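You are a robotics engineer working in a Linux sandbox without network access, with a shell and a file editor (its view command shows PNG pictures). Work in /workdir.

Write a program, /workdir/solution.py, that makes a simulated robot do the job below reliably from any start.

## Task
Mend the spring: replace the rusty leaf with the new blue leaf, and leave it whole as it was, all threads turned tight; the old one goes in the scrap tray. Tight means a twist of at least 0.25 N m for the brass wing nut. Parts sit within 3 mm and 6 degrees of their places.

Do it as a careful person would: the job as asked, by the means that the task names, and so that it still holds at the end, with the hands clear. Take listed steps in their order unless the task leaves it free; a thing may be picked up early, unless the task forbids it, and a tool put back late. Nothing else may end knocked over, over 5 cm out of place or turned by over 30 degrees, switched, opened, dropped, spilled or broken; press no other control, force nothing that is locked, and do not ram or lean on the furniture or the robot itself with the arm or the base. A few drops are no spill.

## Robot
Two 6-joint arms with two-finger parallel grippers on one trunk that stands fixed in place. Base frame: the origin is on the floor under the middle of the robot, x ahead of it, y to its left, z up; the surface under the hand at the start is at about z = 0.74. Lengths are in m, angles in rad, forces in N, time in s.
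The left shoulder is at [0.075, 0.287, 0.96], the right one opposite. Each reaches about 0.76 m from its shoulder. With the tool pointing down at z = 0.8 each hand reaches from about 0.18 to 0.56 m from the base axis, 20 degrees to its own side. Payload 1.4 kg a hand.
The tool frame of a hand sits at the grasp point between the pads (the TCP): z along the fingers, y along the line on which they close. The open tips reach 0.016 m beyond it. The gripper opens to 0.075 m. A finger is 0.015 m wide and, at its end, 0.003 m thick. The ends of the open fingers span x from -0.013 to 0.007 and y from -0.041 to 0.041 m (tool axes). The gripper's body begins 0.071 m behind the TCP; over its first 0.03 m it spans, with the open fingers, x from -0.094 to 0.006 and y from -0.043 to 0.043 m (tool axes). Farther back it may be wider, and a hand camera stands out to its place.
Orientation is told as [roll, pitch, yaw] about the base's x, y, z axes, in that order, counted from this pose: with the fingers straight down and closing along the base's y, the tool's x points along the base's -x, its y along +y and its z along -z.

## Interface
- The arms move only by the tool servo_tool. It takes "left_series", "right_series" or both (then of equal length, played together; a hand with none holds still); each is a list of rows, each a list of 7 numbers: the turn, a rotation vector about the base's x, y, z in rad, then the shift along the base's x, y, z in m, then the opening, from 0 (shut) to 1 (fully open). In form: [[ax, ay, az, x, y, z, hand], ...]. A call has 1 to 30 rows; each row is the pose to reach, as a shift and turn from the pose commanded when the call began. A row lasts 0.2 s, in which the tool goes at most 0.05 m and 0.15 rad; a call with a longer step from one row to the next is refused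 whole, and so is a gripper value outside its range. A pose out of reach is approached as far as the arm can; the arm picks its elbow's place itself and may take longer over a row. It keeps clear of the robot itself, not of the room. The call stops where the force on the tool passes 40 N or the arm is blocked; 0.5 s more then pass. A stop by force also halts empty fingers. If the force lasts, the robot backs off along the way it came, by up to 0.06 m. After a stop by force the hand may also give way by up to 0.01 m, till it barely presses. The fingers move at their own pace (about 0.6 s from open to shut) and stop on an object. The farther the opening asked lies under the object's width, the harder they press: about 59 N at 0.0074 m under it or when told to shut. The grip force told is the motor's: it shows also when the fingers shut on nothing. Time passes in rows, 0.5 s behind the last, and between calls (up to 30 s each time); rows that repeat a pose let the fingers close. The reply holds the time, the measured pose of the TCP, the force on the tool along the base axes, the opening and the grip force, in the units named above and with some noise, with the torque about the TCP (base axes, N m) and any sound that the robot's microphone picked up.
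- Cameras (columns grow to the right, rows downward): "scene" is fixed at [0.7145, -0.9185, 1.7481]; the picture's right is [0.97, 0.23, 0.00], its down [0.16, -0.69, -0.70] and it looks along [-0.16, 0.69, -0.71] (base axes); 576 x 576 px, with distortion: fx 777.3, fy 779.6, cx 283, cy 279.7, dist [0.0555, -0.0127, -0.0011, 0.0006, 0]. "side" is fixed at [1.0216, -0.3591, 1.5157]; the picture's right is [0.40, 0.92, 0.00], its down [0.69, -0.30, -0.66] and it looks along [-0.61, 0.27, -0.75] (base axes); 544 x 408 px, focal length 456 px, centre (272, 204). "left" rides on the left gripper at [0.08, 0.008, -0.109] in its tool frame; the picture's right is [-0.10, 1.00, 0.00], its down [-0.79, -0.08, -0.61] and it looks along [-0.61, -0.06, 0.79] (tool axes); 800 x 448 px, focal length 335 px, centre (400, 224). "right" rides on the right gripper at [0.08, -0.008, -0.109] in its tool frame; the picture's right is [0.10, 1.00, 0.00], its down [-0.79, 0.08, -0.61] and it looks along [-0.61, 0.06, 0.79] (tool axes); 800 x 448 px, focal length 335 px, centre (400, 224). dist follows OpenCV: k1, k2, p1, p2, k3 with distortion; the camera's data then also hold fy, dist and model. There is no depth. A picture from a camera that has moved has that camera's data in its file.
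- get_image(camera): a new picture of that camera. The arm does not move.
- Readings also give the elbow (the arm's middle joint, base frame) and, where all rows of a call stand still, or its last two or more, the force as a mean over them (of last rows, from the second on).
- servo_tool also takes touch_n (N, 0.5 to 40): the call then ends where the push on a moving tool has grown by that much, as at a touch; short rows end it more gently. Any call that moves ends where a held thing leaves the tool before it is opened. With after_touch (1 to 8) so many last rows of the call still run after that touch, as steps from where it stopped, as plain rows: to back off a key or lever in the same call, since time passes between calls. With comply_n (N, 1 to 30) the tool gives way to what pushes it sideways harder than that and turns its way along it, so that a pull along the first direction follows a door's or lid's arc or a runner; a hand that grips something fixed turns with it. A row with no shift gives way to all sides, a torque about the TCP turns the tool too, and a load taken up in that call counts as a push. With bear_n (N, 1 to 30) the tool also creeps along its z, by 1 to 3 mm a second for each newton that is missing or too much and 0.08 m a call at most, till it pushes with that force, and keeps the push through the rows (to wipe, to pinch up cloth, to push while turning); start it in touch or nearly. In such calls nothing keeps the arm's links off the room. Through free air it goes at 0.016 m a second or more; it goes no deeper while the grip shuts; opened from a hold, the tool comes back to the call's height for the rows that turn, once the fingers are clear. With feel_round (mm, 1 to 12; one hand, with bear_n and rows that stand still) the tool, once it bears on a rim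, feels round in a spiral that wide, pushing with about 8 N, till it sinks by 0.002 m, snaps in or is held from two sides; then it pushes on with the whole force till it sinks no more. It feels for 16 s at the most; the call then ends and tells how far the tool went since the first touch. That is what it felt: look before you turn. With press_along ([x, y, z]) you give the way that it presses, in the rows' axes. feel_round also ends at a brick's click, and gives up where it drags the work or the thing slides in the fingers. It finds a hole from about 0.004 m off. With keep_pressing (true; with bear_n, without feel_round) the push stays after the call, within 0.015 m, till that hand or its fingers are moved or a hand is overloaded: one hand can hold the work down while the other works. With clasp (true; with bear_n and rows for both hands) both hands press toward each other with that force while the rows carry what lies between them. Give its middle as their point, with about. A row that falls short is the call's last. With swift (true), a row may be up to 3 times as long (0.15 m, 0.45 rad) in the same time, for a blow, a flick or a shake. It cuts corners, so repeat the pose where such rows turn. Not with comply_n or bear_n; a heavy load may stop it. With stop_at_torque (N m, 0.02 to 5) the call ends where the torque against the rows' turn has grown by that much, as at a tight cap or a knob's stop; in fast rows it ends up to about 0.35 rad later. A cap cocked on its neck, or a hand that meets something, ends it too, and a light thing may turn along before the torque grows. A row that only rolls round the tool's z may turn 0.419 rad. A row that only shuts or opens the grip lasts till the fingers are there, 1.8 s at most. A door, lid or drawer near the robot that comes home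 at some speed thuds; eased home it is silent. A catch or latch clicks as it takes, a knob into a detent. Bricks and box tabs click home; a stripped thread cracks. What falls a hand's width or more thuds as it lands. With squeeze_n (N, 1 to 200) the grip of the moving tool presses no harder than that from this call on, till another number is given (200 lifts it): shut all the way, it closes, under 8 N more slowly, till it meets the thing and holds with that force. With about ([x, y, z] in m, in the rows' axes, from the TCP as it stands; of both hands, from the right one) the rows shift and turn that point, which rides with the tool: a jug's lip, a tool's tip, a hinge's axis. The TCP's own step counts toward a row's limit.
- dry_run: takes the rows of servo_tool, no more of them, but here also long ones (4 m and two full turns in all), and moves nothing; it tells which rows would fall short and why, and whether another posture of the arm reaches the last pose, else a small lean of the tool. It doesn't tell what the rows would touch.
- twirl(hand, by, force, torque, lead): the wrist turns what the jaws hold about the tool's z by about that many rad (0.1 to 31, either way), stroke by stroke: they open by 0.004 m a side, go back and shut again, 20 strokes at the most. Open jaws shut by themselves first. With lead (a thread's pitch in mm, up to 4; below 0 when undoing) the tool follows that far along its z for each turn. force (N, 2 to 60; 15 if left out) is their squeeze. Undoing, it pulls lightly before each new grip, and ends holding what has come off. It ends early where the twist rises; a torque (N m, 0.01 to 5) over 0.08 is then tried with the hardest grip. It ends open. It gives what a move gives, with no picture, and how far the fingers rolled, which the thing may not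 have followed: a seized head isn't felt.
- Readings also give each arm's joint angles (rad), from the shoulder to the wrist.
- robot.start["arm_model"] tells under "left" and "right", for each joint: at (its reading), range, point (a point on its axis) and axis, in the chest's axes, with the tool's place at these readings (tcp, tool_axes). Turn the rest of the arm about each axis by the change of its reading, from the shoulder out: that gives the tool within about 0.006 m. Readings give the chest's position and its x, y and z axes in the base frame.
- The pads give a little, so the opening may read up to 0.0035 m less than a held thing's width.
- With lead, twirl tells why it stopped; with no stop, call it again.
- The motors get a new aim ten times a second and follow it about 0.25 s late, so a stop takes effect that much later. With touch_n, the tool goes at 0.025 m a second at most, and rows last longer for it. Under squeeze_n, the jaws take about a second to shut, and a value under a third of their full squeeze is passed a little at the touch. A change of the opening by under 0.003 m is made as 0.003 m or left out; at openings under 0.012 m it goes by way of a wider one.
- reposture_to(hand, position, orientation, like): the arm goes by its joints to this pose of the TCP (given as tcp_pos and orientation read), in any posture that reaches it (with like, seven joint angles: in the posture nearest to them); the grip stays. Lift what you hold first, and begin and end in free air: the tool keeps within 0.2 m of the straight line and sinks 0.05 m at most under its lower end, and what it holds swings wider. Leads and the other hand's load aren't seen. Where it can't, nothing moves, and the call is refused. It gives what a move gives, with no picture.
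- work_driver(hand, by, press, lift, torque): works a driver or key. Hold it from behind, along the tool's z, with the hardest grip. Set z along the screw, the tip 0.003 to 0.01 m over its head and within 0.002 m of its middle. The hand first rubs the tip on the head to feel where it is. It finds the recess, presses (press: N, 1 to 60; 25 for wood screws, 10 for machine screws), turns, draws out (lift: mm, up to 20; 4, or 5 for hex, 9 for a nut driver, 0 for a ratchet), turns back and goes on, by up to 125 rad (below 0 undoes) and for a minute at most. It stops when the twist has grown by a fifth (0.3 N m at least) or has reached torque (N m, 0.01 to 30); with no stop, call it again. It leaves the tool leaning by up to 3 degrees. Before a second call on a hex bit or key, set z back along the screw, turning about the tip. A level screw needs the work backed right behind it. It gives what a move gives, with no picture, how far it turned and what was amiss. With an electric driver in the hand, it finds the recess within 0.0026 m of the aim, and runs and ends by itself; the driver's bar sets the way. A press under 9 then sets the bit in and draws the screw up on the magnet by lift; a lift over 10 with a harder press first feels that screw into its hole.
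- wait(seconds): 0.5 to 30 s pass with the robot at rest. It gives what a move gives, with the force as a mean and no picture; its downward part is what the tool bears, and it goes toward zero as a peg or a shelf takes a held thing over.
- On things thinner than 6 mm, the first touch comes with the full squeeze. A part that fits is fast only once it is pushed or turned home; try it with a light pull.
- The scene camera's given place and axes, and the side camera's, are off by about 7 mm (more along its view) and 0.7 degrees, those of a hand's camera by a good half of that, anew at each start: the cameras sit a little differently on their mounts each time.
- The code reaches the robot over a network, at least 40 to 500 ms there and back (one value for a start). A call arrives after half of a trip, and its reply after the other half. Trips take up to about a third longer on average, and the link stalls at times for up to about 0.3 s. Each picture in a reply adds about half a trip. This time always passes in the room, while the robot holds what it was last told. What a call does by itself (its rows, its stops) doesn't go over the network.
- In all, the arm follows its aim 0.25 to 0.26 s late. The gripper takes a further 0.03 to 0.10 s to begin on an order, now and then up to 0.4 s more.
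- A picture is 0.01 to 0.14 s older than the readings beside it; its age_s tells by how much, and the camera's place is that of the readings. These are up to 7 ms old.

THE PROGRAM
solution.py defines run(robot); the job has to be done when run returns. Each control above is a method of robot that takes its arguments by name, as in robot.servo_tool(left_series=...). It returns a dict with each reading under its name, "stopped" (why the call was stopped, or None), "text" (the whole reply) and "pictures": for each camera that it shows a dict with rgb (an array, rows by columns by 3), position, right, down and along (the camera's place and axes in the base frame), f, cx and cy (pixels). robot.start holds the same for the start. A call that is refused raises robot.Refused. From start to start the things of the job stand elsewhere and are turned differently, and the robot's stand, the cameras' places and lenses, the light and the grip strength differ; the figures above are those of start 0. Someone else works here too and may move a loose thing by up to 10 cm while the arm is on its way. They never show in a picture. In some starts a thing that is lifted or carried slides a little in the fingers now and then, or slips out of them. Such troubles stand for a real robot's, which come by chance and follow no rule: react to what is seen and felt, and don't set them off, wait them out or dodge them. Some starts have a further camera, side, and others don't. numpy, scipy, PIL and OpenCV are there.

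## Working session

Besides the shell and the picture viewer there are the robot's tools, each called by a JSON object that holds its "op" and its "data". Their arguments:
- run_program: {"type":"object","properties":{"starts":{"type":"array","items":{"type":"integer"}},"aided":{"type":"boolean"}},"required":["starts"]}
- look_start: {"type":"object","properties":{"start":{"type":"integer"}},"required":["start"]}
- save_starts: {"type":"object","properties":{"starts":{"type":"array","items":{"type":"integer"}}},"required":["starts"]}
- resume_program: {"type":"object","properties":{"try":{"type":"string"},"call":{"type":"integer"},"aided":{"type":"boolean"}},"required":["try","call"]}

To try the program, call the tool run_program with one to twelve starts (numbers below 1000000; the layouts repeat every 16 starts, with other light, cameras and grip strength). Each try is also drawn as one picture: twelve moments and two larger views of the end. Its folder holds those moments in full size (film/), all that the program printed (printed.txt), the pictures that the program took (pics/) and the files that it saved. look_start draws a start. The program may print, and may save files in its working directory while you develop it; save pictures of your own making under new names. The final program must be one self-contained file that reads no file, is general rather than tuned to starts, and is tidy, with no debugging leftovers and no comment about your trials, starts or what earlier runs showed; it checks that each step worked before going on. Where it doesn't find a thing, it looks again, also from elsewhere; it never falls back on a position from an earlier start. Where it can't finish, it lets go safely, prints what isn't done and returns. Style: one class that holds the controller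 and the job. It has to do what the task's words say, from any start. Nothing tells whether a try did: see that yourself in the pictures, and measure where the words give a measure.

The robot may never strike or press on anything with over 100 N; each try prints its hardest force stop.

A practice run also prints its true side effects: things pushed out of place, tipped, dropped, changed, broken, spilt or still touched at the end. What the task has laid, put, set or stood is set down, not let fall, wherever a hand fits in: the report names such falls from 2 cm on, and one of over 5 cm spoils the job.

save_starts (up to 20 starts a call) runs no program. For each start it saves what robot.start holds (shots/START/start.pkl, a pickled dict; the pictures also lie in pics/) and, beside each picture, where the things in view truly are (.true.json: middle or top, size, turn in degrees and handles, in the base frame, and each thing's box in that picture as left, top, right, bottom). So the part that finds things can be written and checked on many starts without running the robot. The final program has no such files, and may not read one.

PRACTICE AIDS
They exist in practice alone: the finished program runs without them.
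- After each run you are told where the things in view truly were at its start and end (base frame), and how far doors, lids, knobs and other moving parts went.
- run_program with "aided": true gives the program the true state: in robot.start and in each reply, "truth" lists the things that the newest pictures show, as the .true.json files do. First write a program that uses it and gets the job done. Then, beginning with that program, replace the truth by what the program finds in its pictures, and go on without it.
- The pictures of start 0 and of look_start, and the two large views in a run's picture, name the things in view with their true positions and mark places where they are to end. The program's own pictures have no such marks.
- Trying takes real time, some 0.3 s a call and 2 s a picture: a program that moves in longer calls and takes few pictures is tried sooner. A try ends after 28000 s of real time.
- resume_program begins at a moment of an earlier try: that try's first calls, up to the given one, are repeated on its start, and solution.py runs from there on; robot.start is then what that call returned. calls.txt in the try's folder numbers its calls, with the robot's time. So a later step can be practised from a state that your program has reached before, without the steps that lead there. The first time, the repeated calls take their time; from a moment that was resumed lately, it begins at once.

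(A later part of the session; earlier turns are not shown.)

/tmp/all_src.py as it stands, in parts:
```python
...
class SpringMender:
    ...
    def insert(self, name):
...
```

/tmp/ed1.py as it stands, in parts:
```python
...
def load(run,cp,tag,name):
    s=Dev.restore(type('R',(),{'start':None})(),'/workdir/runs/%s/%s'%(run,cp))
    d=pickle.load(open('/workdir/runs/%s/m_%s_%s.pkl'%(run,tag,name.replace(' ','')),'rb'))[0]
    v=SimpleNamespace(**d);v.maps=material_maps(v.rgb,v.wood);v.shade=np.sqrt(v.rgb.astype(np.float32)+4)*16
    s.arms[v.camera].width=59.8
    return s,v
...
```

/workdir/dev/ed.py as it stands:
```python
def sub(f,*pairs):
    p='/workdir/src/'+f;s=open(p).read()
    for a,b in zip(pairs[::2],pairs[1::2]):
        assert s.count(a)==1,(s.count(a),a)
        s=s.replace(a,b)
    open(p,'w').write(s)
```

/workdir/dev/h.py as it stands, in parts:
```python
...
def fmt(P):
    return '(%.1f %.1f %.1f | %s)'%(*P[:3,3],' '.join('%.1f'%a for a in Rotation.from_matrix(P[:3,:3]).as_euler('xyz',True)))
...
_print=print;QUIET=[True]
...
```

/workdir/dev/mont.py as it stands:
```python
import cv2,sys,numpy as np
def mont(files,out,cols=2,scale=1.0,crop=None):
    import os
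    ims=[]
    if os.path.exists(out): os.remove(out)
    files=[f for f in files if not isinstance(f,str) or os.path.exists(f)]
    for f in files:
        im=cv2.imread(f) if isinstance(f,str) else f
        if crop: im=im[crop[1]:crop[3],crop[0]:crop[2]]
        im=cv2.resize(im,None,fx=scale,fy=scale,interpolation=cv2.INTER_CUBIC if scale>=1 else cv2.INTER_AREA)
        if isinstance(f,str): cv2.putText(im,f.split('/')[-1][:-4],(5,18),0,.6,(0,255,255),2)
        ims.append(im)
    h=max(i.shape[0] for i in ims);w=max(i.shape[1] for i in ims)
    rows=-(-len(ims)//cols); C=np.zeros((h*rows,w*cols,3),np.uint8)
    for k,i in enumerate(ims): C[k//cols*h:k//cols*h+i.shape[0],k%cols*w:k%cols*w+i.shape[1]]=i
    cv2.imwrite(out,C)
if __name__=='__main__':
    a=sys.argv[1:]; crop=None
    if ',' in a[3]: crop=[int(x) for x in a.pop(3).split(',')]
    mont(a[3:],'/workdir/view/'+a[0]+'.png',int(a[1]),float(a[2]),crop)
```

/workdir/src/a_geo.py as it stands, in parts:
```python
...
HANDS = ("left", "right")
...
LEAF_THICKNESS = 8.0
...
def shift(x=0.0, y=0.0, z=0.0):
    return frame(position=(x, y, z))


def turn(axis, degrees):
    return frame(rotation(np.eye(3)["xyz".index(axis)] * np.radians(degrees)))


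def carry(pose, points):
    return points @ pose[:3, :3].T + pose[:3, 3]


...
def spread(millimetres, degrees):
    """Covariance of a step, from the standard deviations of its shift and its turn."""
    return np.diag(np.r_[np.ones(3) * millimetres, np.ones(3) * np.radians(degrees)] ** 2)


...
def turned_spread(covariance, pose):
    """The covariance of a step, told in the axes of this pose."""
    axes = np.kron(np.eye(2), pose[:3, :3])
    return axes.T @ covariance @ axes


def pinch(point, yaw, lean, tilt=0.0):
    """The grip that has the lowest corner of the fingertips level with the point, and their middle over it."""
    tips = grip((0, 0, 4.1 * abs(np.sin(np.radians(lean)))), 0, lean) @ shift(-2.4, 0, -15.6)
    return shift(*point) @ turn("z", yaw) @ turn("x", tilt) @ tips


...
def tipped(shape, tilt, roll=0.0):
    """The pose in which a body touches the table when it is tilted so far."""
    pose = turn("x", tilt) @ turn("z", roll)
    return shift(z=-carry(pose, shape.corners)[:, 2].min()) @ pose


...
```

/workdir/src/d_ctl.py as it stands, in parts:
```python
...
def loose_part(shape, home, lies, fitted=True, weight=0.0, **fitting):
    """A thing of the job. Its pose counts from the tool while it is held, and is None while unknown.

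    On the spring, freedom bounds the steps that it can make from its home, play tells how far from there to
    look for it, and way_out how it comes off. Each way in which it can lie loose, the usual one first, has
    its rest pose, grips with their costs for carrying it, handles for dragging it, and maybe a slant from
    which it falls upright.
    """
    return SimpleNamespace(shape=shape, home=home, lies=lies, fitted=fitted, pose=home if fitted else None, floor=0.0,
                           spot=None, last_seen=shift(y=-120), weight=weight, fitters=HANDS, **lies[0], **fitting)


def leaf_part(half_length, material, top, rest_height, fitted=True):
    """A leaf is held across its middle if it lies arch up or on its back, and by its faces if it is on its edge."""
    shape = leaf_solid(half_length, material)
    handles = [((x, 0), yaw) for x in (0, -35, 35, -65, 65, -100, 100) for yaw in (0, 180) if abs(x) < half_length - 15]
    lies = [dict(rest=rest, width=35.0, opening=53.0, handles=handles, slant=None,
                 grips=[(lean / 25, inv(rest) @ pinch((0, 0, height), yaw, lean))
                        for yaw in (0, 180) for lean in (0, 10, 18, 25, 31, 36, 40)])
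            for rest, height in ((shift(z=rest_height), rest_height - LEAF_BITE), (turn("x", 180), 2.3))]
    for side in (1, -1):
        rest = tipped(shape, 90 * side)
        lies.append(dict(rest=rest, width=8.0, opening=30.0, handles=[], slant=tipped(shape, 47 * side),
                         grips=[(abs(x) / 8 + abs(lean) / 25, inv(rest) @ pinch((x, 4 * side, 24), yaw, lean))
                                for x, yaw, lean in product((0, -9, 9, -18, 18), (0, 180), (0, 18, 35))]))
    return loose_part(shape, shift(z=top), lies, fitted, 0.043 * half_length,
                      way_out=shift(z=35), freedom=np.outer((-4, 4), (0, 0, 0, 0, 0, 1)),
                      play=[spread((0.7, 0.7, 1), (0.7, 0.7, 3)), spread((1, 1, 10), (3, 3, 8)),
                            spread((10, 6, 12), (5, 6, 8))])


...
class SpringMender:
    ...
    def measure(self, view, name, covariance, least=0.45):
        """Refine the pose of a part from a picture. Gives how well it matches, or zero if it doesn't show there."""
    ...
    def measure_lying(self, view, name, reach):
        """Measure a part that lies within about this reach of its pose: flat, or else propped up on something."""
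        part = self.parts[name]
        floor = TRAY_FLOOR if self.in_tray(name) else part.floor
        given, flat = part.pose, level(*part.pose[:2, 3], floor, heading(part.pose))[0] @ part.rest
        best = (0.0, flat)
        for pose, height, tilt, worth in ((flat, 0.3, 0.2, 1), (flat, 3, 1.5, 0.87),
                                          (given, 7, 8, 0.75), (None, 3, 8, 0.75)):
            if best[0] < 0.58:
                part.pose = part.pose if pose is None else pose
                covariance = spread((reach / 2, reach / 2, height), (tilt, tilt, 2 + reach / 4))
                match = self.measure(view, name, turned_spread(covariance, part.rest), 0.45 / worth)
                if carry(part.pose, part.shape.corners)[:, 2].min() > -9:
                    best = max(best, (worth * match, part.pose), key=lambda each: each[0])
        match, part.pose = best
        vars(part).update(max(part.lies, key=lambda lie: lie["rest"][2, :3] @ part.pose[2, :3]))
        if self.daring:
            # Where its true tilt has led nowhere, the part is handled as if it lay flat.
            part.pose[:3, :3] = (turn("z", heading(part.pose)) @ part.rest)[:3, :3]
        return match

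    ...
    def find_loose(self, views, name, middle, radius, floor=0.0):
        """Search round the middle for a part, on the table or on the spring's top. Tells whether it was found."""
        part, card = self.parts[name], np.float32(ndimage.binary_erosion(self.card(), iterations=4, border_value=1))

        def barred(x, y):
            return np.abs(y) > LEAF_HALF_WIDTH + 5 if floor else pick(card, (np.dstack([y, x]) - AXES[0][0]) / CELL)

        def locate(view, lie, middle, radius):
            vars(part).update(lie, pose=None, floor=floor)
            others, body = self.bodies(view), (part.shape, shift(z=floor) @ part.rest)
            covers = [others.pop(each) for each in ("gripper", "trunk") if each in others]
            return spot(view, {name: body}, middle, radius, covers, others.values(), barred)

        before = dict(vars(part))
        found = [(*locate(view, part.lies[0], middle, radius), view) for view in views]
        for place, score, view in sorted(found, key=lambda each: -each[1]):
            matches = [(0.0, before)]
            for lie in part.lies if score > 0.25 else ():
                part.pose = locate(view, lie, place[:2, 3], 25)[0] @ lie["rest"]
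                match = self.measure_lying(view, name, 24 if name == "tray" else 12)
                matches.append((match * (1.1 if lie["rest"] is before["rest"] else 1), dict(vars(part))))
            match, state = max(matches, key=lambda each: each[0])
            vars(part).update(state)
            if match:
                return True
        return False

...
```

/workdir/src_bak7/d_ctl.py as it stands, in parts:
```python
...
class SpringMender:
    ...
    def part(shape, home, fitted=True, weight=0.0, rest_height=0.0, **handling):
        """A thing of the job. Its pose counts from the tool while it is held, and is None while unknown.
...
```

```bash
cd /workdir; sed -n 1,60p src/a_geo.py; sed -n 150,269p src/a_geo.py
```

```text
"""Mend a leaf spring: swap its rusty leaf for the blue one.

Lengths are in millimetres. Poses are 4 x 4 matrices in the frame of the spring's stand: x runs
along the spring, y from the pins' heads to their tips, z up from the table. The hand cameras
measure where the hands truly are by fitting a model of the spring to their pictures.
"""
from functools import partial, reduce
from itertools import product
from types import SimpleNamespace

import cv2
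import numpy as np
from numpy.linalg import inv, norm
from scipy import ndimage
from scipy.spatial.transform import Rotation

HANDS = ("left", "right")
TABLE_HEIGHT = 740.0
FULL_OPENING = 75.0

# Materials, with the mean and spread of their colours (see material_maps). PLAIN is anything but wood,
# and HOLE is a small patch that is darker than all round it.
WOOD, GREEN, DARK, STEEL, RED, BRASS, RUST, BLUE, PLAIN, HOLE, FINGER = range(11)
COLOURS = np.array([
    [(0.00, 0.01, -0.06), (0.035, 0.05, 0.22)],
    [(-0.22, 0.09, -0.72), (0.06, 0.05, 0.29)],
    [(-0.02, 0.19, -0.86), (0.045, 0.045, 0.28)],
    [(-0.12, 0.25, -0.20), (0.06, 0.06, 0.33)],
    [(0.87, 0.12, -0.67), (0.17, 0.09, 0.39)],
    [(0.19, -0.65, -0.85), (0.09, 0.22, 0.50)],
    [(0.37, -0.18, -0.58), (0.07, 0.07, 0.26)],
    [(-0.38, 0.62, -0.47), (0.09, 0.09, 0.28)]], np.float32)

CLIP_X = 108.0
BOLT_TOP = 106.0
LEAF_THICKNESS = 8.0
LEAF_HALF_WIDTH = 17.3
PIN_HOLE_Z = 84.5
PIN_MOUTH_Y = -91.0
PIN_HOME_Y = -41.2
TRAY_FLOOR = 4.0
NUT_HUB = (0.0, 0.0, 4.0)
NUT_PITCH = 1.5
NUT_MIDWAY = 96.0
NUT_TIGHT = 0.6
DRAG_LIFT = 7.0
DRAG_PLAY = 10.0
LEAF_BITE = 5.7
AIMS = np.array([(0, 0), (1, 0), (-1, 0), (0, 1), (0, -1)]) * 1.3
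DOWN, INWARD = np.array([(0, 0, -1.0), (0, 1.0, 0)])


# ---------------------------------------------------------------- poses

def frame(rotation=np.eye(3), position=(0, 0, 0)):
    pose = np.eye(4)
    pose[:3, :3], pose[:3, 3] = rotation, position
    return pose


        middle = rings.mean((0, 1))
        sides = [rings[[0, 0, 1, 1], [i, (i + 1) % count, (i + 1) % count, i]] for i in range(count)]
        for polygon in [*rings, *sides]:
            spokes = polygon - polygon.mean(0)
            normal = np.cross(spokes, np.roll(spokes, -1, 0)).sum(0)
            normal *= np.sign(normal @ (polygon.mean(0) - middle)) / norm(normal)
            normals.append(normal)
            offsets.append(normal @ polygon.mean(0))
            materials.append(material)
        for i in range(count):
            j = (i + 1) % count
            edges += [(corner + i, corner + j, face, face + 2 + i),
                      (corner + count + i, corner + count + j, face + 1, face + 2 + i),
                      (corner + j, corner + count + j, face + 2 + i, face + 2 + j)]
        first.append(face)
        corners += list(rings.reshape(-1, 3))
    points = [np.linspace(corners[i], corners[j], int(norm(corners[j] - corners[i]) / 12) + 2) for i, j, _, _ in edges]
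    return SimpleNamespace(
        hulls=[rings.reshape(-1, 3) for _, rings in pieces], points=np.unique(np.vstack(points).round(), axis=0),
        corners=np.array(corners), normals=np.array(normals), offsets=np.array(offsets),
        materials=np.array(materials), first=np.array(first), edges=np.array(edges),
        piece=np.searchsorted(first, np.arange(len(normals)), "right") - 1)


def leaf_pieces(half_length, material, top=0.0, tip_width=11.1):
    """An arched leaf, with the middle of its upper face at the height top."""
    stations = np.r_[np.linspace(23.5, half_length - 14, int(half_length / 32) + 1), half_length]
    rings = []
    for x in np.r_[-stations[::-1], stations]:
        width = tip_width if abs(x) == half_length else LEAF_HALF_WIDTH
        run = abs(x) - 23.5
        z = top - run ** 2 / 1070 + 2.65 * (run / 200) ** 3
        rings.append([(x, -width, z), (x, width, z),
                      (x, width, z - LEAF_THICKNESS), (x, -width, z - LEAF_THICKNESS)])
    return [(material, np.array(rings[i:i + 2])) for i in range(len(rings) - 1)]


def leaf_solid(half_length, material):
    """A loose leaf: its flat middle is cut into wedges round the bolt hole."""
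    pieces, hole = leaf_pieces(half_length, material), rod(5.7, 0, 1)[0, :, :2]
    rim = np.clip(8 * hole, (-23.5, -LEAF_HALF_WIDTH), (23.5, LEAF_HALF_WIDTH))
    del pieces[len(pieces) // 2]
    leaf = solid(pieces + [(material, prism([hole[i - 1], rim[i - 1], rim[i], hole[i]], -LEAF_THICKNESS, 0))
                           for i in range(len(hole))])
    leaf.materials[leaf.first[len(pieces):] + 5] = HOLE
    return leaf


def stand_solid():
    """The base plate with the bolt, the clips and the two leaves that stay on it."""
    pieces = [(GREEN, box(-255, 255, -40, 40, 0, 4)), (GREEN, box(-21.8, 21.8, -14.2, 14.2, 4, 60)),
              (STEEL, rod(4.1, 68, BOLT_TOP))]
    for x in (1, -1):
        pieces.append((STEEL, rod(5.6, -25.9, 25.9, 1) + [222.6 * x, 0, 20.5]))
        for y in (1, -1):
            flare = [(18.3, 88.8), (21.1, 88.8), (23.6, 97), (20.8, 97)]
            pieces += [(material, rings * [x, y, 1]) for material, rings in (
                (STEEL, rod(6.5, 4, 11.2, sides=6) + [170, 29.2, 0]),
                (GREEN, box(210, 235.2, 20.1, 25.7, 4, 31.5)),
                (STEEL, box(CLIP_X - 11, CLIP_X + 11, 18.3, 21.1, 48.6, 88.8)),
                (STEEL, prism(flare, CLIP_X - 11, CLIP_X + 11, 0)))]
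    return solid(pieces + leaf_pieces(224.4, DARK, 68, LEAF_HALF_WIDTH) + leaf_pieces(165, DARK, 76))


def pin_solid():
    """A pin along y, with the outer end of its head at the origin."""
    point = np.array([rod(2.7, 66, 70, 1)[0], rod(1.5, 66, 70, 1)[1]])
    return solid([(RED, box(-6.8, 6.8, 0, 20, -6.8, 6.8)), (STEEL, rod(2.7, 20, 66, 1)), (STEEL, point)])


def nut_solid():
    wing = prism([(11.3, 4.3), (23.9, 9.6), (23.9, 23.5), (21.4, 24.8), (15, 24.8), (8.7, 12.8)], -2.3, 2.3, 1)
    return solid([(BRASS, rod(10.4, 0, 12.4, sides=20)), (BRASS, wing), (BRASS, wing * [-1, 1, 1])])


def tipped(shape, tilt, roll=0.0):
    """The pose in which a body touches the table when it is tilted so far."""
    pose = turn("x", tilt) @ turn("z", roll)
    return shift(z=-carry(pose, shape.corners)[:, 2].min()) @ pose


def tray_solid():
    walls = [(PLAIN, wall * [side, side, 1])
             for wall in (box(152, 155, -50, 50, 0, 25), box(-155, 155, 47, 50, 0, 25)) for side in (1, -1)]
    return solid([(STEEL, box(-152, 152, -47, 47, 0, TRAY_FLOOR)), *walls])


def trunk_solid():
    """The slab that carries the arms, and the arms' feet, in the base frame."""
    return solid([(PLAIN, box(-80, 163, -428, 428, 798, 860))]
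                 + [(PLAIN, rod(48, 860, 1000, sides=8) + [60, y, 0]) for y in (300, -300)])


def hand_points(hand, opening):
    """Points on the outside of a whole hand, with its camera and wrist, in the tool frame."""
    finger = np.array([box(-1.7, 6.5, 0, 3.5, 15.6, 0)[0], box(-75, 6.5, 0, 27, -62, 0)[0]]) + [0, opening / 2, 0]
    camera = box(70, 102, -6, 22, -135, -100) * [1, 1 if hand == "left" else -1, 1]
    return solid([(FINGER, rings) for rings in (
        finger, finger * [1, -1, 1], camera, box(0, 70, -5, 5, -128, -118), box(-76, -12, -32, 32, -230, -101),
        box(-94, 6, -43, 43, -101, -70), box(-94, 6, -14, 14, -71, -70))]).points


def gripper_solid(hand, opening):
    """The fingers and their rail in the tool frame."""
    mirror = 1 if hand == "left" else -1
    levels = (15.6, 2, -6.5, -35, -50.6, -61.7)
    backs = (-1.7, -12.9, -21.5, -46.5, -64.1, -74.9)
    insides = (0, -0.4, 0.2, 1.8, 3.4, 4.2)
    pieces = [box(-80, -1.8, -38.1, 38.1, -100, -70.2),
              (box(-60, 5.2, -35.3, 24.7, -70.1, -63.2) + [0, opening / 2, 0]) * [1, mirror, 1]]
    for side, ridge, bevel, outsides in ((-1, 0.4, 0.5, (3.5, 6.1, 6.7, 18.1, 25, 26.6)),
                                         (1, -0.8, 3.0, (3.2, 5.8, 8.6, 20.4, 26.7, 26.9))):
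        rings = [[(6.5, inside, z), (6.5, outside - (0.5 if z > 0 else bevel), z),
                  (6.0 if z > 0 else ridge, outside, z), (back, inside + 0.2, z), (back, inside, z)]
                 for z, back, inside, outside in zip(levels, backs, insides, outsides)]
        rings = (np.array(rings) + [0, opening / 2, 0]) * [1, side * mirror, 1]
        pieces += [rings[i:i + 2] for i in range(len(rings) - 1)]
    return solid([(FINGER, rings) for rings in pieces])
```

```bash
cd /workdir; grep -v "    fit" runs/062_start1013/log.txt | grep -v " 0.00 (" | cut -c1-170 | head -90; ls runs/062_start1013/ov_*
```

```text
=== step 6 take off the rusty leaf
  #251 t680 l -> (9 -91 165) off [-0.3 -0.8 -0.7 | -0.03 0.10 -0.33] F [-1.  2.  0.] M [-0.02  0.04 -0.03] w 59.8  
    meas rusty leaf 0.35 (-13.5 -8.3 93.5 | 90.0 -0.3 176.0) 
    meas rusty leaf 0.36 (-13.6 -8.1 93.5 | -89.9 0.2 -3.7) 
    meas rusty leaf 0.40 (-13.8 -7.1 92.7 | -90.3 1.7 -0.7) 
  #253 t700 l -> (-29 -11 186) off [-0.9 -0.8 -0.2 | -0.08 0.14 0.16] F [-2. -2.  0.] M [0.01 0.03 0.04] w 29.5  
    meas rusty leaf 0.65 (-26.4 -6.7 93.3 | -90.4 -0.0 -3.4) 
  #255 t706 l -> (-24 -11 186) off [0.1 0.0 0.6 | 0.07 -0.28 -0.24] F [-4. -2. -1.] M [ 0.07 -0.04  0.01] w 29.5  
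    meas rusty leaf 0.57 (-39.8 -6.4 93.3 | -90.2 0.0 -1.5) 
    meas rusty leaf 0.51 (-26.4 -6.4 92.5 | -88.0 -1.1 -2.0) 
  #257 t712 l -> (-37 -10 186) off [-0.2 0.2 -2.1 | -0.19 0.16 0.17] F [ 4.  1. -1.] M [-0.02  0.02 -0.03] w 29.5  
    meas rusty leaf 0.60 (-17.7 -7.1 93.3 | -90.1 0.1 -2.4) 
  #259 t717 l -> (-24 -11 186) off [0.2 1.7 1.7 | 0.02 -0.41 0.26] F [-4. -0.  0.] M [ 0.02 -0.05 -0.03] w 29.5  
    meas rusty leaf 0.43 (-23.9 -6.9 93.4 | -90.0 -0.1 -1.1) 
    meas rusty leaf 0.47 (-35.8 -6.1 99.3 | -90.0 -4.0 -0.6) 
  #261 t721 l -> (-31 -11 140) off [1.7 -0.5 1.1 | -0.10 -0.07 -0.25] F [-0.  0.  2.] M [ 0.    0.01 -0.01] w 29.5  
    meas rusty leaf 0.55 (-21.9 -6.8 93.3 | -90.5 0.0 -2.4) 
  #263 t725 l -> (-29 -10 116) off [0.7 -0.9 -0.0 | 0.04 0.01 -0.10] F [1. 1. 2.] M [0.01 0.04 0.02] w 29.5  
  #264 open left 0 -> 7.9 f 56
  #265 t729 l -> (-28 -11 149) off [-0.3 1.5 -1.8 | 0.03 0.00 0.01] F [ 0. -1. -7.] M [0.04 0.05 0.01] w 7.9  
  #266 t734 l -> (248 133 61) off [-6.8 -1.8 -3.4 | -0.38 2.19 -0.33] F [-7. -2. -3.] M [0.09 0.02 0.07] w 7.9  
    meas rusty leaf 0.54 (260.0 140.1 40.0 | -47.3 21.8 -60.0) in hand (3.3 3.3 26.9 | 88.0 -25.8 -176.5)
  #268 t738 l -> (244 135 52) off [-1.3 2.5 9.4 | 0.58 0.03 0.36] F [-5. -4. -2.] M [0.23 0.05 0.08] w 7.9  
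  #269 t740 l -> (244 135 52) off [3.7 1.8 9.1 | 0.89 -0.60 0.03] F [ 2.  1. -4.] M [0.15 0.17 0.06] w 7.9  
  #270 t741 l -> (244 135 52) off [3.4 3.5 7.9 | 1.04 -0.89 0.06] F [-2. -1. -2.] M [0.26 0.19 0.11] w 7.9  
!! #270 Traceback (most recent call last):
  File "/workdir/dev/k.py", line 45, in go
    try: action()
         ~~~~~~^^
  File "/workdir/dev/k.py", line 10, in go
    print('=== step',k,title);step();s.checkpoint(str(k+1));_print('%d:#%d'%(k,s.robot.n),end=' ');s.dump()
                              ~~~~^^
  File "/tmp/all_src.py", line 1799, in scrap
    hand, goal = self.fetch(name)
                 ~~~~~~~~~~^^^^^^
  File "/tmp/all_src.py", line 1651, in fetch
    self.lay(hand, goal)
    ~~~~~~~~^^^^^^^^^^^^
  File "/tmp/all_src.py", line 1578, in lay
    self.set_down(hand, goal)
    ~~~~~~~~~~~~~^^^^^^^^^^^^
  File "/tmp/all_src.py", line 1568, in set_down
    require(self.place_of(name)[2, 3] < goal[2, 3] + 16, f"the {name} doesn't come down")
    ~~~~~~~^^^^^^^^^^^^^^^^^^^^^^^^^^^^^^^^^^^^^^^^^^^^^^^^^^^^^^^^^^^^^^^^^^^^^^^^^^^^^^
  File "/tmp/all_src.py", line 787, in require
    raise RuntimeError(trouble)
RuntimeError: the rusty leaf doesn't come down

Trouble: the rusty leaf doesn't come down
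  #272 t746 l -> (240 136 68) off [-0.7 -0.4 -5.7 | 0.32 0.60 -0.48] F [ 7.  4. -7.] M [ 0.18  0.02 -0.03] w 7.9  
  #274 t766 l -> (-398 247 73) off [-1.2 -2.6 3.0 | -0.49 -0.09 0.09] F [1. 1. 1.] M [-0.39 -0.23 -0.01] w 7.9  
  #275 t767 l -> (-398 247 70) off [-0.5 -0.9 3.9 | -0.26 0.10 0.00] F [ 0. -1.  0.] M [-0.46 -0.25 -0.03] w 7.9  
  #276 t769 l -> (-398 247 68) off [-1.3 1.0 2.4 | 0.10 0.42 -0.06] F [-1. -0.  1.] M [-0.43 -0.2  -0.05] w 7.9  
  #277 t771 l -> (-398 247 64) off [-1.9 2.3 2.8 | 0.68 0.56 -0.07] F [-1.  2.  0.] M [-0.43 -0.18 -0.06] w 7.9  
  #278 t773 l -> (-398 246 61) off [-0.5 2.3 1.4 | 0.51 0.06 0.44] F [-2. -1.  0.] M [-0.33 -0.12 -0.07] w 7.9  
  #279 t775 l -> (-399 247 56) off [0.0 2.7 4.7 | 0.72 -0.07 -0.35] F [-1.  0.  2.] M [-0.48 -0.18 -0.01] w 7.9  
  #280 t776 l -> (-398 247 55) off [-1.1 2.4 0.1 | 0.49 0.11 0.52] F [-2. -2.  1.] M [-0.3  -0.15 -0.06] w 7.9  
  #281 t778 l -> (-398 246 49) off [-0.1 4.4 3.0 | 0.88 0.02 -0.06] F [-1.  1.  1.] M [-0.44 -0.21  0.02] w 7.9  
  #282 t780 l -> (-399 247 46) off [0.7 1.5 1.4 | 0.58 -0.03 0.28] F [-1. -0.  0.] M [-0.19 -0.1  -0.05] w 7.9  
  #283 t782 l -> (-397 246 46) off [0.1 -0.3 -1.2 | 0.18 -0.26 0.05] F [-2. -0.  0.] M [-0.42 -0.2   0.06] w 7.9  
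  #284 t784 l -> (-398 247 41) off [2.4 -4.0 -3.3 | -0.83 -0.56 0.02] F [-1. -3.  1.] M [-0.29 -0.28 -0.02] w 7.9  
  #285 t786 l -> (-396 243 38) off [0.0 -0.1 -0.3 | -0.10 -0.06 -0.00] F [-1. -3.  4.] M [-0.21 -0.26 -0.02] w 7.9  
  #286 open left 30 -> 29.9 f 0
  #287 t789 l -> (-395 244 72) off [0.7 2.7 0.3 | 0.41 -0.22 0.19] F [-1. -1. -2.] M [ 0.06 -0.06 -0.05] w 29.9  
    meas rusty leaf 0.51 (-425.3 293.9 17.3 | 90.1 -0.1 125.8) 
    meas rusty leaf 0.56 (-425.0 292.7 16.7 | 91.0 -3.7 125.7) 
    meas rusty leaf 0.53 (-425.7 294.0 15.4 | 91.0 -4.1 125.7) 
    meas rusty leaf 0.70 (-411.9 275.4 10.2 | 90.2 -2.1 123.6) 
    meas rusty leaf 0.48 (-424.5 292.8 17.3 | -90.1 0.2 -54.3) 
    meas rusty leaf 0.57 (-424.2 291.6 16.8 | -90.8 3.9 -54.4) 
    meas rusty leaf 0.53 (-422.4 290.1 17.1 | -90.0 -0.7 -54.8) 
    meas rusty leaf 0.70 (-409.1 270.9 12.4 | -89.8 2.1 -56.5) 
  #289 t796 l -> (-395 247 107) off [0.8 1.4 -0.4 | 0.68 -0.01 0.22] F [-0.  1. -1.] M [-0.01 -0.04  0.03] w 29.9  
== checkpoint r289 call 289
=== step 6 take off the rusty leaf
== checkpoint 7 call 289
The spring is mended.
runs/062_start1013/ov_252_left.jpg
runs/062_start1013/ov_254_left.jpg
runs/062_start1013/ov_256_left.jpg
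runs/062_start1013/ov_258_left.jpg
runs/062_start1013/ov_260_left.jpg
runs/062_start1013/ov_262_left.jpg
runs/062_start1013/ov_267_left.jpg
runs/062_start1013/ov_288_left.jpg
```

View /workdir/runs/062_start1013/film.png

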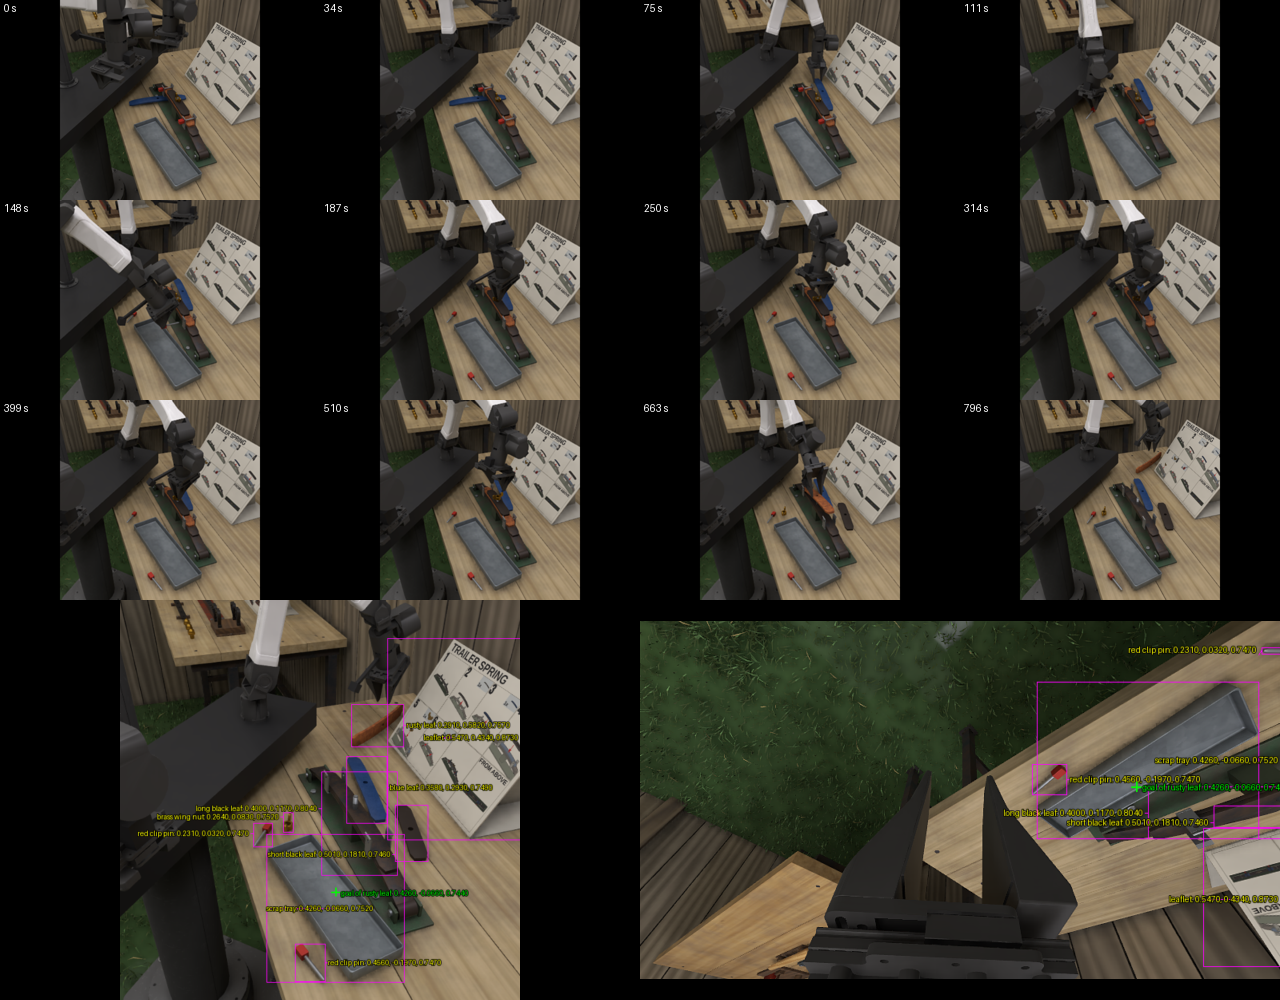

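```bash
cd /workdir; cat /tmp/sl.py | head -30; python3 /tmp/sl.py 2>&1 | cut -c1-200 | tail -50; ls runs/062_start1013/film | tail -4; ls runs/062_start1013 | grep -v -e ov_ -e m_ 
```

```text
import re,glob
for d in sorted(glob.glob('/workdir/runs/0[2-9]*_start*')):
    try: L=open(d+'/log.txt').read().split('\n')
    except: continue
    step=None;last=None;lastopen=None
    for i,l in enumerate(L):
        if l.startswith('=== step'): step=l[9:40]
        m=re.match(r'\s+meas (.*?) [\d.]+ \(',l)
        if m and 'in hand' not in l: last=m[1]
        if re.search(r'open \w+ 0 ->',l): lastopen=(last,int(l.split()[0][1:]))
        if l.startswith('  #') and 'left the tool' in l:
            n=int(l.split()[0][1:])
            print(d[-12:],n,step,'|',lastopen[0],'+%d'%(n-lastopen[1]),re.search(r'-> \(.*?\)',l)[0],re.search(r'off \[(.*?)\|',l)[1],re.search(r'row \d+',l)[0],re.search(r' w \S+',l)[0])
032_start208 286 7 put on the blue leaf | None +1 -> (-169 -99 59) 12.5 -0.3 8.2  row 9  w 0.0
032_start208 363 7 put on the blue leaf | None +1 -> (-6 -1 132) 10.2 1.7 20.8  row 8  w 24.9
032_start214 251 7 put on the blue leaf | None +2 -> (-4 -45 137) -100.0 -60.3 -22.8  row 4  w 0.0
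033_start215 281 9 screw the nut tight | None +1 -> (15 -95 56) -0.9 -0.2 -3.0  row 8  w 0.0
033_start223 174 4 take off the nut | None +5 -> (-18 -195 45) 31.9 88.5 85.5  row 8  w 0.0
034_start215 281 9 screw the nut tight | nut +1 -> (14 -97 55) -0.7 -1.1 -2.0  row 8  w 0.0
034_start215 301 9 screw the nut tight | nut +2 -> (-267 108 50) 231.6 -190.6 80.5  row 4  w 0.0
036_start219 370 9 screw the nut tight | nut +1 -> (-349 1 56) 0.3 0.7 -13.8  row 5  w 0.0
040_start304 243 6 put the rusty leaf in the tra | rusty leaf +1 -> (-53 -180 59) -0.5 9.3 -1.3  row 5  w 0.0
040_start304 311 6 put the rusty leaf in the tra | rusty leaf +7 -> (-68 -168 64) 213.8 34.4 116.8  row 10  w 0.0
040_start304 338 6 put the rusty leaf in the tra | rusty leaf +1 -> (-48 -167 62) -0.2 8.1 10.8  row 9  w 0.0
040_start311 265 8 put on the short leaf | short leaf +2 -> (-0 -55 136) -29.2 121.5 13.7  row 5  w 0.0
041_start307 204 4 take off the nut | nut +2 -> (-0 -164 42) -31.4 115.4 105.5  row 9  w 0.0
044_start410 765 9 screw the nut tight | nut +1 -> (-183 94 55) -0.1 0.5 -1.3  row 9  w 0.0
044_start410 832 9 screw the nut tight | nut +1 -> (-198 96 55) -0.0 -0.0 -15.9  row 5  w 0.0
044_start414 211 6 put the rusty leaf in the tra | rusty leaf +1 -> (-39 -181 62) -3.0 10.3 3.0  row 6  w 0.0
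046_start413 212 5 take off the short leaf | short leaf +3 -> (-35 94 46) 11.4 6.6 101.3  row 7  w 0.0
047_start511 225 6 put the rusty leaf in the tra | rusty leaf +3 -> (-31 -146 53) 26.5 67.2 119.5  row 5  w 0.0
050_start413 541 7 put on the blue leaf | blue leaf +3 -> (-2 -55 140) 3.8 -0.2 26.5  row 5  w 0.0
051_start512 267 7 put on the blue leaf | blue leaf +1 -> (-168 -100 62) 5.3 0.2 -6.3  row 6  w 0.0
052_start602 246 6 take off the rusty leaf | rusty leaf +3 -> (-48 -96 53) 25.5 16.1 121.1  row 6  w 0.0
052_start610 270 8 put on the short leaf | short leaf +1 -> (-336 205 53) 0.3 3.7 -8.3  row 5  w 0.0
054_start702 186 5 take off the short leaf | short leaf +3 -> (-31 96 48) 25.6 -57.4 112.8  row 3  w 0.0
054_start707 189 5 take off the short leaf | short leaf +3 -> (-15 -96 47) 5.2 3.0 44.2  row 8  w 0.0
054_start708 304 8 put on the short leaf | short leaf +2 -> (-3 -55 136) 16.0 -51.3 -9.5  row 3  w 0.0
054_start710 208 5 take off the short leaf | short leaf +2 -> (-3 0 139) 9.7 1.5 16.8  row 5  w 0.0
058_start800 243 6 take off the rusty leaf | rusty leaf +8 -> (-45 -180 32) 13.3 -1.9 7.8  row 4  w 0.0
058_start800 495 9 screw the nut tight | nut +2 -> (-6 -4 145) -30.8 -73.9 -36.7  row 9  w 0.0
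058_start801 189 4 take off the nut | nut +1 -> (1 -1 124) -0.9 0.9 8.3  row 12  w 0.0
058_start801 202 4 take off the nut | nut +1 -> (1 -1 124) 13.2 10.8 5.0  row 16  w 0.0
058_start801 218 4 take off the nut | nut +1 -> (1 -1 124) 11.3 11.2 6.3  row 16  w 0.0
058_start801 237 4 take off the nut | nut +1 -> (1 -1 124) 12.5 10.8 5.5  row 16  w 0.0
058_start801 253 4 take off the nut | nut +1 -> (1 -1 123) 9.3 9.1 5.3  row 16  w 0.0
058_start801 267 4 take off the nut | nut +1 -> (1 -1 124) 11.5 10.6 5.8  row 16  w 0.0
058_start801 283 4 take off the nut | nut +1 -> (1 -1 124) 12.3 10.1 5.1  row 16  w 0.0
058_start801 299 4 take off the nut | nut +1 -> (1 -1 124) 11.7 10.8 6.0  row 16  w 0.0
058_start801 312 4 take off the nut | nut +1 -> (1 -1 124) 11.4 11.4 5.1  row 16  w 0.0
058_start810 387 9 screw the nut tight | nut +1 -> (-169 95 55) -2.0 -1.3 -2.6  row 9  w 0.0
060_start904 175 4 take off the nut | nut +4 -> (-1 98 52) -0.0 -0.3 -0.5  row 19  w 0.0
61_start1004 226 5 take off the short leaf | short leaf +3 -> (-64 96 47) 8.0 9.2 11.4  row 11  w 0.0
61_start1008 236 6 take off the rusty leaf | rusty leaf +3 -> (-47 -180 54) 46.4 60.9 69.2  row 9  w 0.0
61_start1011 345 9 screw the nut tight | nut +1 -> (-0 -160 55) -0.7 0.8 -7.7  row 7  w 0.0
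08_399s.png
09_510s.png
10_663s.png
11_796s.png
calls.txt
cp_7.pkl
cp_r289.pkl
film
film.png
log.pkl
log.txt
pics
printed.txt
solution.py
```

```bash
cd /workdir; python3 dev/mont.py e16 2 0.6 runs/062_start1013/ov_254_left.jpg runs/062_start1013/ov_262_left.jpg runs/062_start1013/ov_267_left.jpg runs/062_start1013/ov_288_left.jpg
```

```text
(no output)
```

View /workdir/view/e16.png

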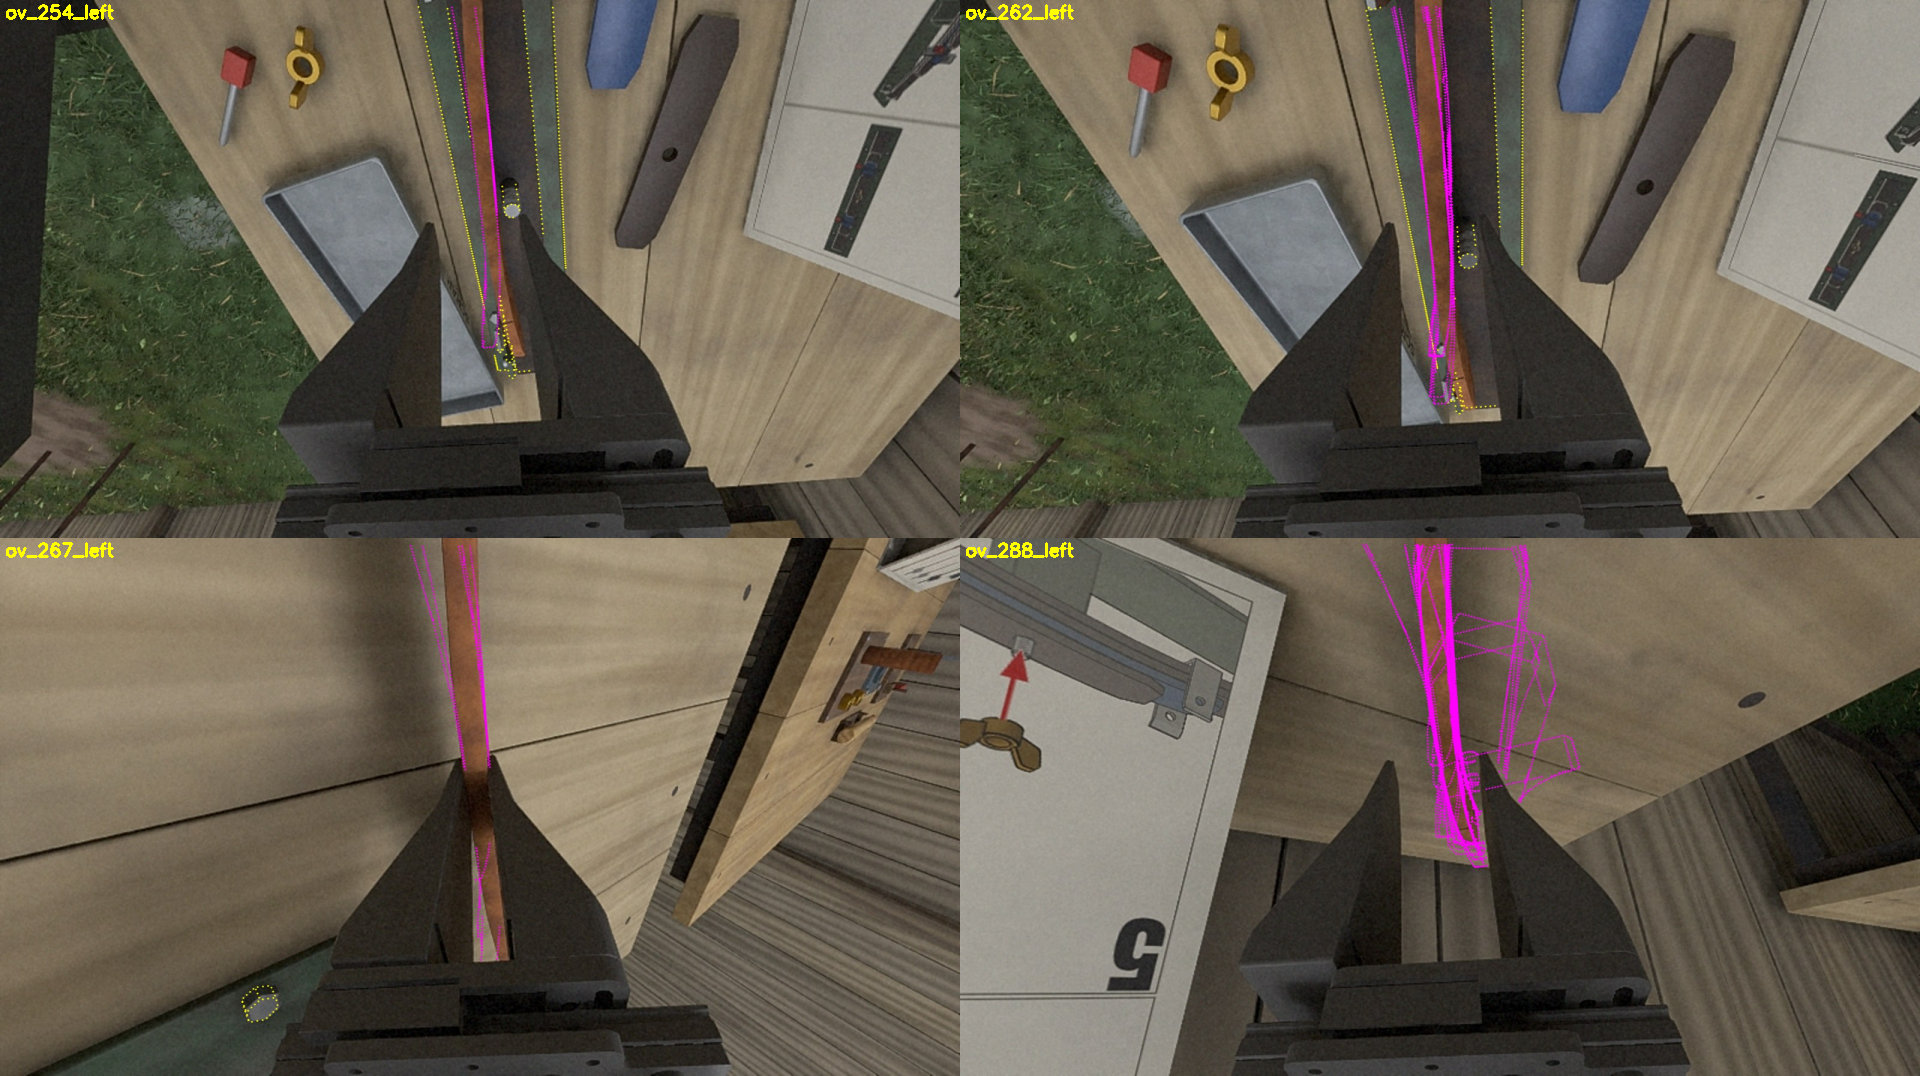

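```bash
cd /workdir; cat > /tmp/ed2.py <<'E'
from ed1 import *
from ed1 import _print
cases=[('061_start1015','cp_r228.pkl','230_left',(25,0)),('061_start1015','cp_r228.pkl','236_left',(25,0)),('061_start1015','cp_r240.pkl','242_left',(25,0)),('061_start1013','cp_r250.pkl','252_left',(-14,-8)),('062_start1013','../061_start1013/cp_r250.pkl','254_left',(-14,-8))]
for run,cp,tag,xy in cases[int(sys.argv[1])::2]:
    s,v=load(run,cp,tag,'rusty leaf');p=s.parts['rusty leaf']
    if '254' in tag: s.arms['left'].width=29.5
    for roll in (55,90,125,-55,-90,-125):
        rest=tipped(p.shape,roll);c=carry(rest,p.shape.corners).mean(0)
        p.pose=shift(xy[0],xy[1]-c[1],76)@rest;t=time.time()
        m=s.measure(v,'rusty leaf',turned_spread(spread((10,8,5),(12,4,4)),rest),0.3)
        _print(tag,roll,'%.2f'%m,fmt(p.pose),'%.1fs'%(time.time()-t))
E
cd /tmp; (python3 ed2.py 0 > o0.txt & python3 ed2.py 1 > o1.txt; wait); cat o0.txt o1.txt
```

```text
230_left 55 0.87 (34.9 -14.0 94.9 | 58.0 1.7 11.5) 0.9s
230_left 90 0.25 (35.6 -12.9 93.1 | 92.8 -6.8 0.7) 0.8s
230_left 125 0.00 (25.0 -4.7 90.2 | 125.0 0.0 0.0) 0.8s
230_left -55 0.26 (31.7 -15.0 97.2 | -96.3 2.0 10.2) 0.8s
230_left -90 0.67 (35.0 -3.9 88.2 | -122.4 0.3 9.2) 0.7s
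230_left -125 0.73 (34.9 -3.9 87.5 | -126.8 0.7 10.0) 0.6s
242_left 55 0.85 (34.6 -14.0 94.5 | 58.1 1.4 11.3) 0.8s
242_left 90 0.77 (34.6 -14.0 94.4 | 58.3 1.4 11.3) 0.8s
242_left 125 0.37 (30.2 -26.0 99.6 | 80.4 -1.4 8.2) 0.7s
242_left -55 0.43 (35.2 -4.2 90.0 | -102.5 -0.2 9.2) 0.7s
242_left -90 0.69 (34.7 -3.5 88.3 | -118.5 -0.8 7.2) 0.7s
242_left -125 0.76 (34.7 -2.3 87.0 | -122.5 0.6 9.8) 0.5s
254_left 55 0.39 (-14.5 -3.2 99.4 | 39.9 -4.2 -3.0) 0.3s
254_left 90 0.92 (-21.3 -14.9 97.8 | 89.5 -1.3 -3.1) 0.2s
254_left 125 0.62 (-12.1 -10.9 93.4 | 104.7 0.5 -2.7) 0.3s
254_left -55 0.35 (-11.4 -1.8 88.4 | -68.3 4.2 -1.9) 0.3s
254_left -90 0.39 (-22.0 -5.0 105.1 | -85.5 -2.4 -1.9) 0.2s
254_left -125 0.37 (-13.7 1.5 84.9 | -142.5 1.7 -1.4) 0.3s
236_left 55 0.45 (7.9 12.3 99.3 | 66.3 2.8 3.7) 0.8s
236_left 90 0.43 (17.1 -15.6 90.7 | 86.2 1.8 6.8) 0.8s
236_left 125 0.27 (13.7 -15.0 87.3 | 130.4 3.3 3.9) 0.8s
236_left -55 0.31 (7.0 5.5 97.3 | -46.3 0.9 9.1) 0.7s
236_left -90 0.34 (13.5 -3.7 92.8 | -65.0 3.3 -1.7) 0.7s
236_left -125 0.29 (14.4 1.2 91.8 | -112.2 0.4 5.6) 0.6s
252_left 55 0.46 (-15.2 -15.6 96.9 | 53.9 -1.5 -3.6) 0.6s
252_left 90 0.78 (-13.8 -16.1 93.0 | 90.1 0.0 -2.8) 0.5s
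252_left 125 0.73 (-13.8 -16.0 93.0 | 90.2 0.0 -2.8) 0.7s
252_left -55 0.32 (-13.0 -12.3 95.6 | -88.2 0.9 -4.4) 0.6s
252_left -90 0.35 (-12.9 -14.3 97.6 | -87.3 -0.1 -2.8) 0.8s
252_left -125 0.58 (-14.6 0.8 84.0 | -134.1 0.4 -2.4) 0.6s
```

```bash
cd /workdir; cp -r src src_bak12a; cat > /tmp/e.py <<'E'
import sys; sys.path.insert(0,'/workdir/dev')
from ed import sub
sub('a_geo.py','''    """The pose in which a body touches the table when it is tilted so far."""
    pose = turn("x", tilt) @ turn("z", roll)
    return shift(z=-carry(pose, shape.corners)[:, 2].min()) @ pose
''','''    """The pose in which a body touches the table, with its middle over the origin, when it is tilted so far."""
    pose = turn("x", tilt) @ turn("z", roll)
    corners = carry(pose, shape.corners)
    return shift(0, -corners[:, 1].mean(), -corners[:, 2].min()) @ pose
''')
sub('d_ctl.py','''    for side in (1, -1):
        rest = tipped(shape, 90 * side)
        lies.append(dict(rest=rest, width=8.0, opening=30.0, handles=[], slant=tipped(shape, 47 * side),
                         grips=[(abs(x) / 8 + abs(lean) / 25, inv(rest) @ pinch((x, 4 * side, 24), yaw, lean))
                                for x, yaw, lean in product((0, -9, 9, -18, 18), (0, 180), (0, 18, 35))]))
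''','''    faces = turn("x", -90) @ shift(0, LEAF_THICKNESS / 2, 7)
    lies.append(dict(rest=tipped(shape, 90), width=8.0, opening=32.0, handles=[], slant=tipped(shape, 47),
                     grips=[(abs(x) / 8 + lean / 25, faces @ pinch((x, 0, 0), yaw, lean))
                            for x, yaw, lean in product((0, -9, 9, -18, 18), (0, 180), (0, 18, 35))]))
''','''                covariance = spread((reach / 2, reach / 2, height), (tilt, tilt, 2 + reach / 4))
''','''                roll = tilt if part.slant is None else 2.5 * tilt
                covariance = spread((reach / 2, reach / 2, height), (roll, tilt, 2 + reach / 4))
''','''                part.pose = locate(view, lie, place[:2, 3], 25)[0] @ lie["rest"]
                match = self.measure_lying(view, name, 24 if name == "tray" else 12)
                matches.append((match * (1.1 if lie["rest"] is before["rest"] else 1), dict(vars(part))))
''','''                start = locate(view, lie, place[:2, 3], 25)[0] @ shift(z=floor)
                for yaw in (0,) if part.slant is None else (0, 180):
                    vars(part).update(lie, pose=start @ turn("z", yaw) @ lie["rest"])
                    match = self.measure_lying(view, name, 24 if name == "tray" else 12)
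                    matches.append((match * (1.1 if lie["rest"] is before["rest"] else 1), dict(vars(part))))
''','''spot=None, last_seen=shift(y=-120), weight=weight, fitters=HANDS, **lies[0], **fitting)''','''spot=None, last_seen=shift(y=-120), weight=weight, fitters=HANDS, **lies[0], **fitting)''')
E
python3 /tmp/e.py; grep -n "dict(rest=np.eye(4))" src/*.py; sed -n 60,135p src/a_geo.py
```

```text
src/d_ctl.py:80:            "stand": loose_part(stand_solid(), np.eye(4), [dict(rest=np.eye(4))]),
src/d_ctl.py:87:            "tray": loose_part(tray_solid(), None, [dict(rest=np.eye(4))], fitted=False)}

def rotation(vector):
    return cv2.Rodrigues(np.array(vector, float))[0]


def rotation_vector(matrix):
    return Rotation.from_matrix(matrix).as_rotvec()


def shift(x=0.0, y=0.0, z=0.0):
    return frame(position=(x, y, z))


def turn(axis, degrees):
    return frame(rotation(np.eye(3)["xyz".index(axis)] * np.radians(degrees)))


def carry(pose, points):
    return points @ pose[:3, :3].T + pose[:3, 3]


def nudge(pose, step):
    """The pose shifted by step[:3] and turned about its own origin by step[3:]."""
    return frame(rotation(step[3:]) @ pose[:3, :3], pose[:3, 3] + step[:3])


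def gap(start, goal):
    """The step that nudges start into goal."""
    return np.r_[goal[:3, 3] - start[:3, 3], rotation_vector(goal[:3, :3] @ start[:3, :3].T)]


def near(pose, other, millimetres, degrees):
    step = gap(pose, other)
    return norm(step[:3]) < millimetres and norm(step[3:]) < np.radians(degrees)


def heading(pose):
    return np.degrees(np.arctan2(pose[1, 0], pose[0, 0]))


def level(x, y, z, yaw):
    """Level poses, one for each element of the arguments."""
    x, y, z, yaw = (np.ravel(each) for each in np.broadcast_arrays(x, y, z, np.radians(yaw)))
    poses = np.tile(np.eye(4), (len(x), 1, 1))
    poses[:, :3, :3], poses[:, :3, 3] = Rotation.from_rotvec(np.outer(yaw, (0, 0, 1))).as_matrix(), np.c_[x, y, z]
    return poses


def spread(millimetres, degrees):
    """Covariance of a step, from the standard deviations of its shift and its turn."""
    return np.diag(np.r_[np.ones(3) * millimetres, np.ones(3) * np.radians(degrees)] ** 2)


def grip(position, yaw, lean):
    """A tool pose. At yaw 0 the jaws close along y and a lean points the fingers toward +x."""
    return shift(*position) @ turn("z", yaw) @ turn("y", 180 - lean)


def turned_spread(covariance, pose):
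    """The covariance of a step, told in the axes of this pose."""
    axes = np.kron(np.eye(2), pose[:3, :3])
    return axes.T @ covariance @ axes


def pinch(point, yaw, lean, tilt=0.0):
    """The grip that has the lowest corner of the fingertips level with the point, and their middle over it."""
    tips = grip((0, 0, 4.1 * abs(np.sin(np.radians(lean)))), 0, lean) @ shift(-2.4, 0, -15.6)
    return shift(*point) @ turn("z", yaw) @ turn("x", tilt) @ tips


# ---------------------------------------------------------------- shapes

def prism(polygon, low, high, axis=2):
    return np.array([np.insert(np.array(polygon, float), axis, end, 1) for end in (low, high)])
```

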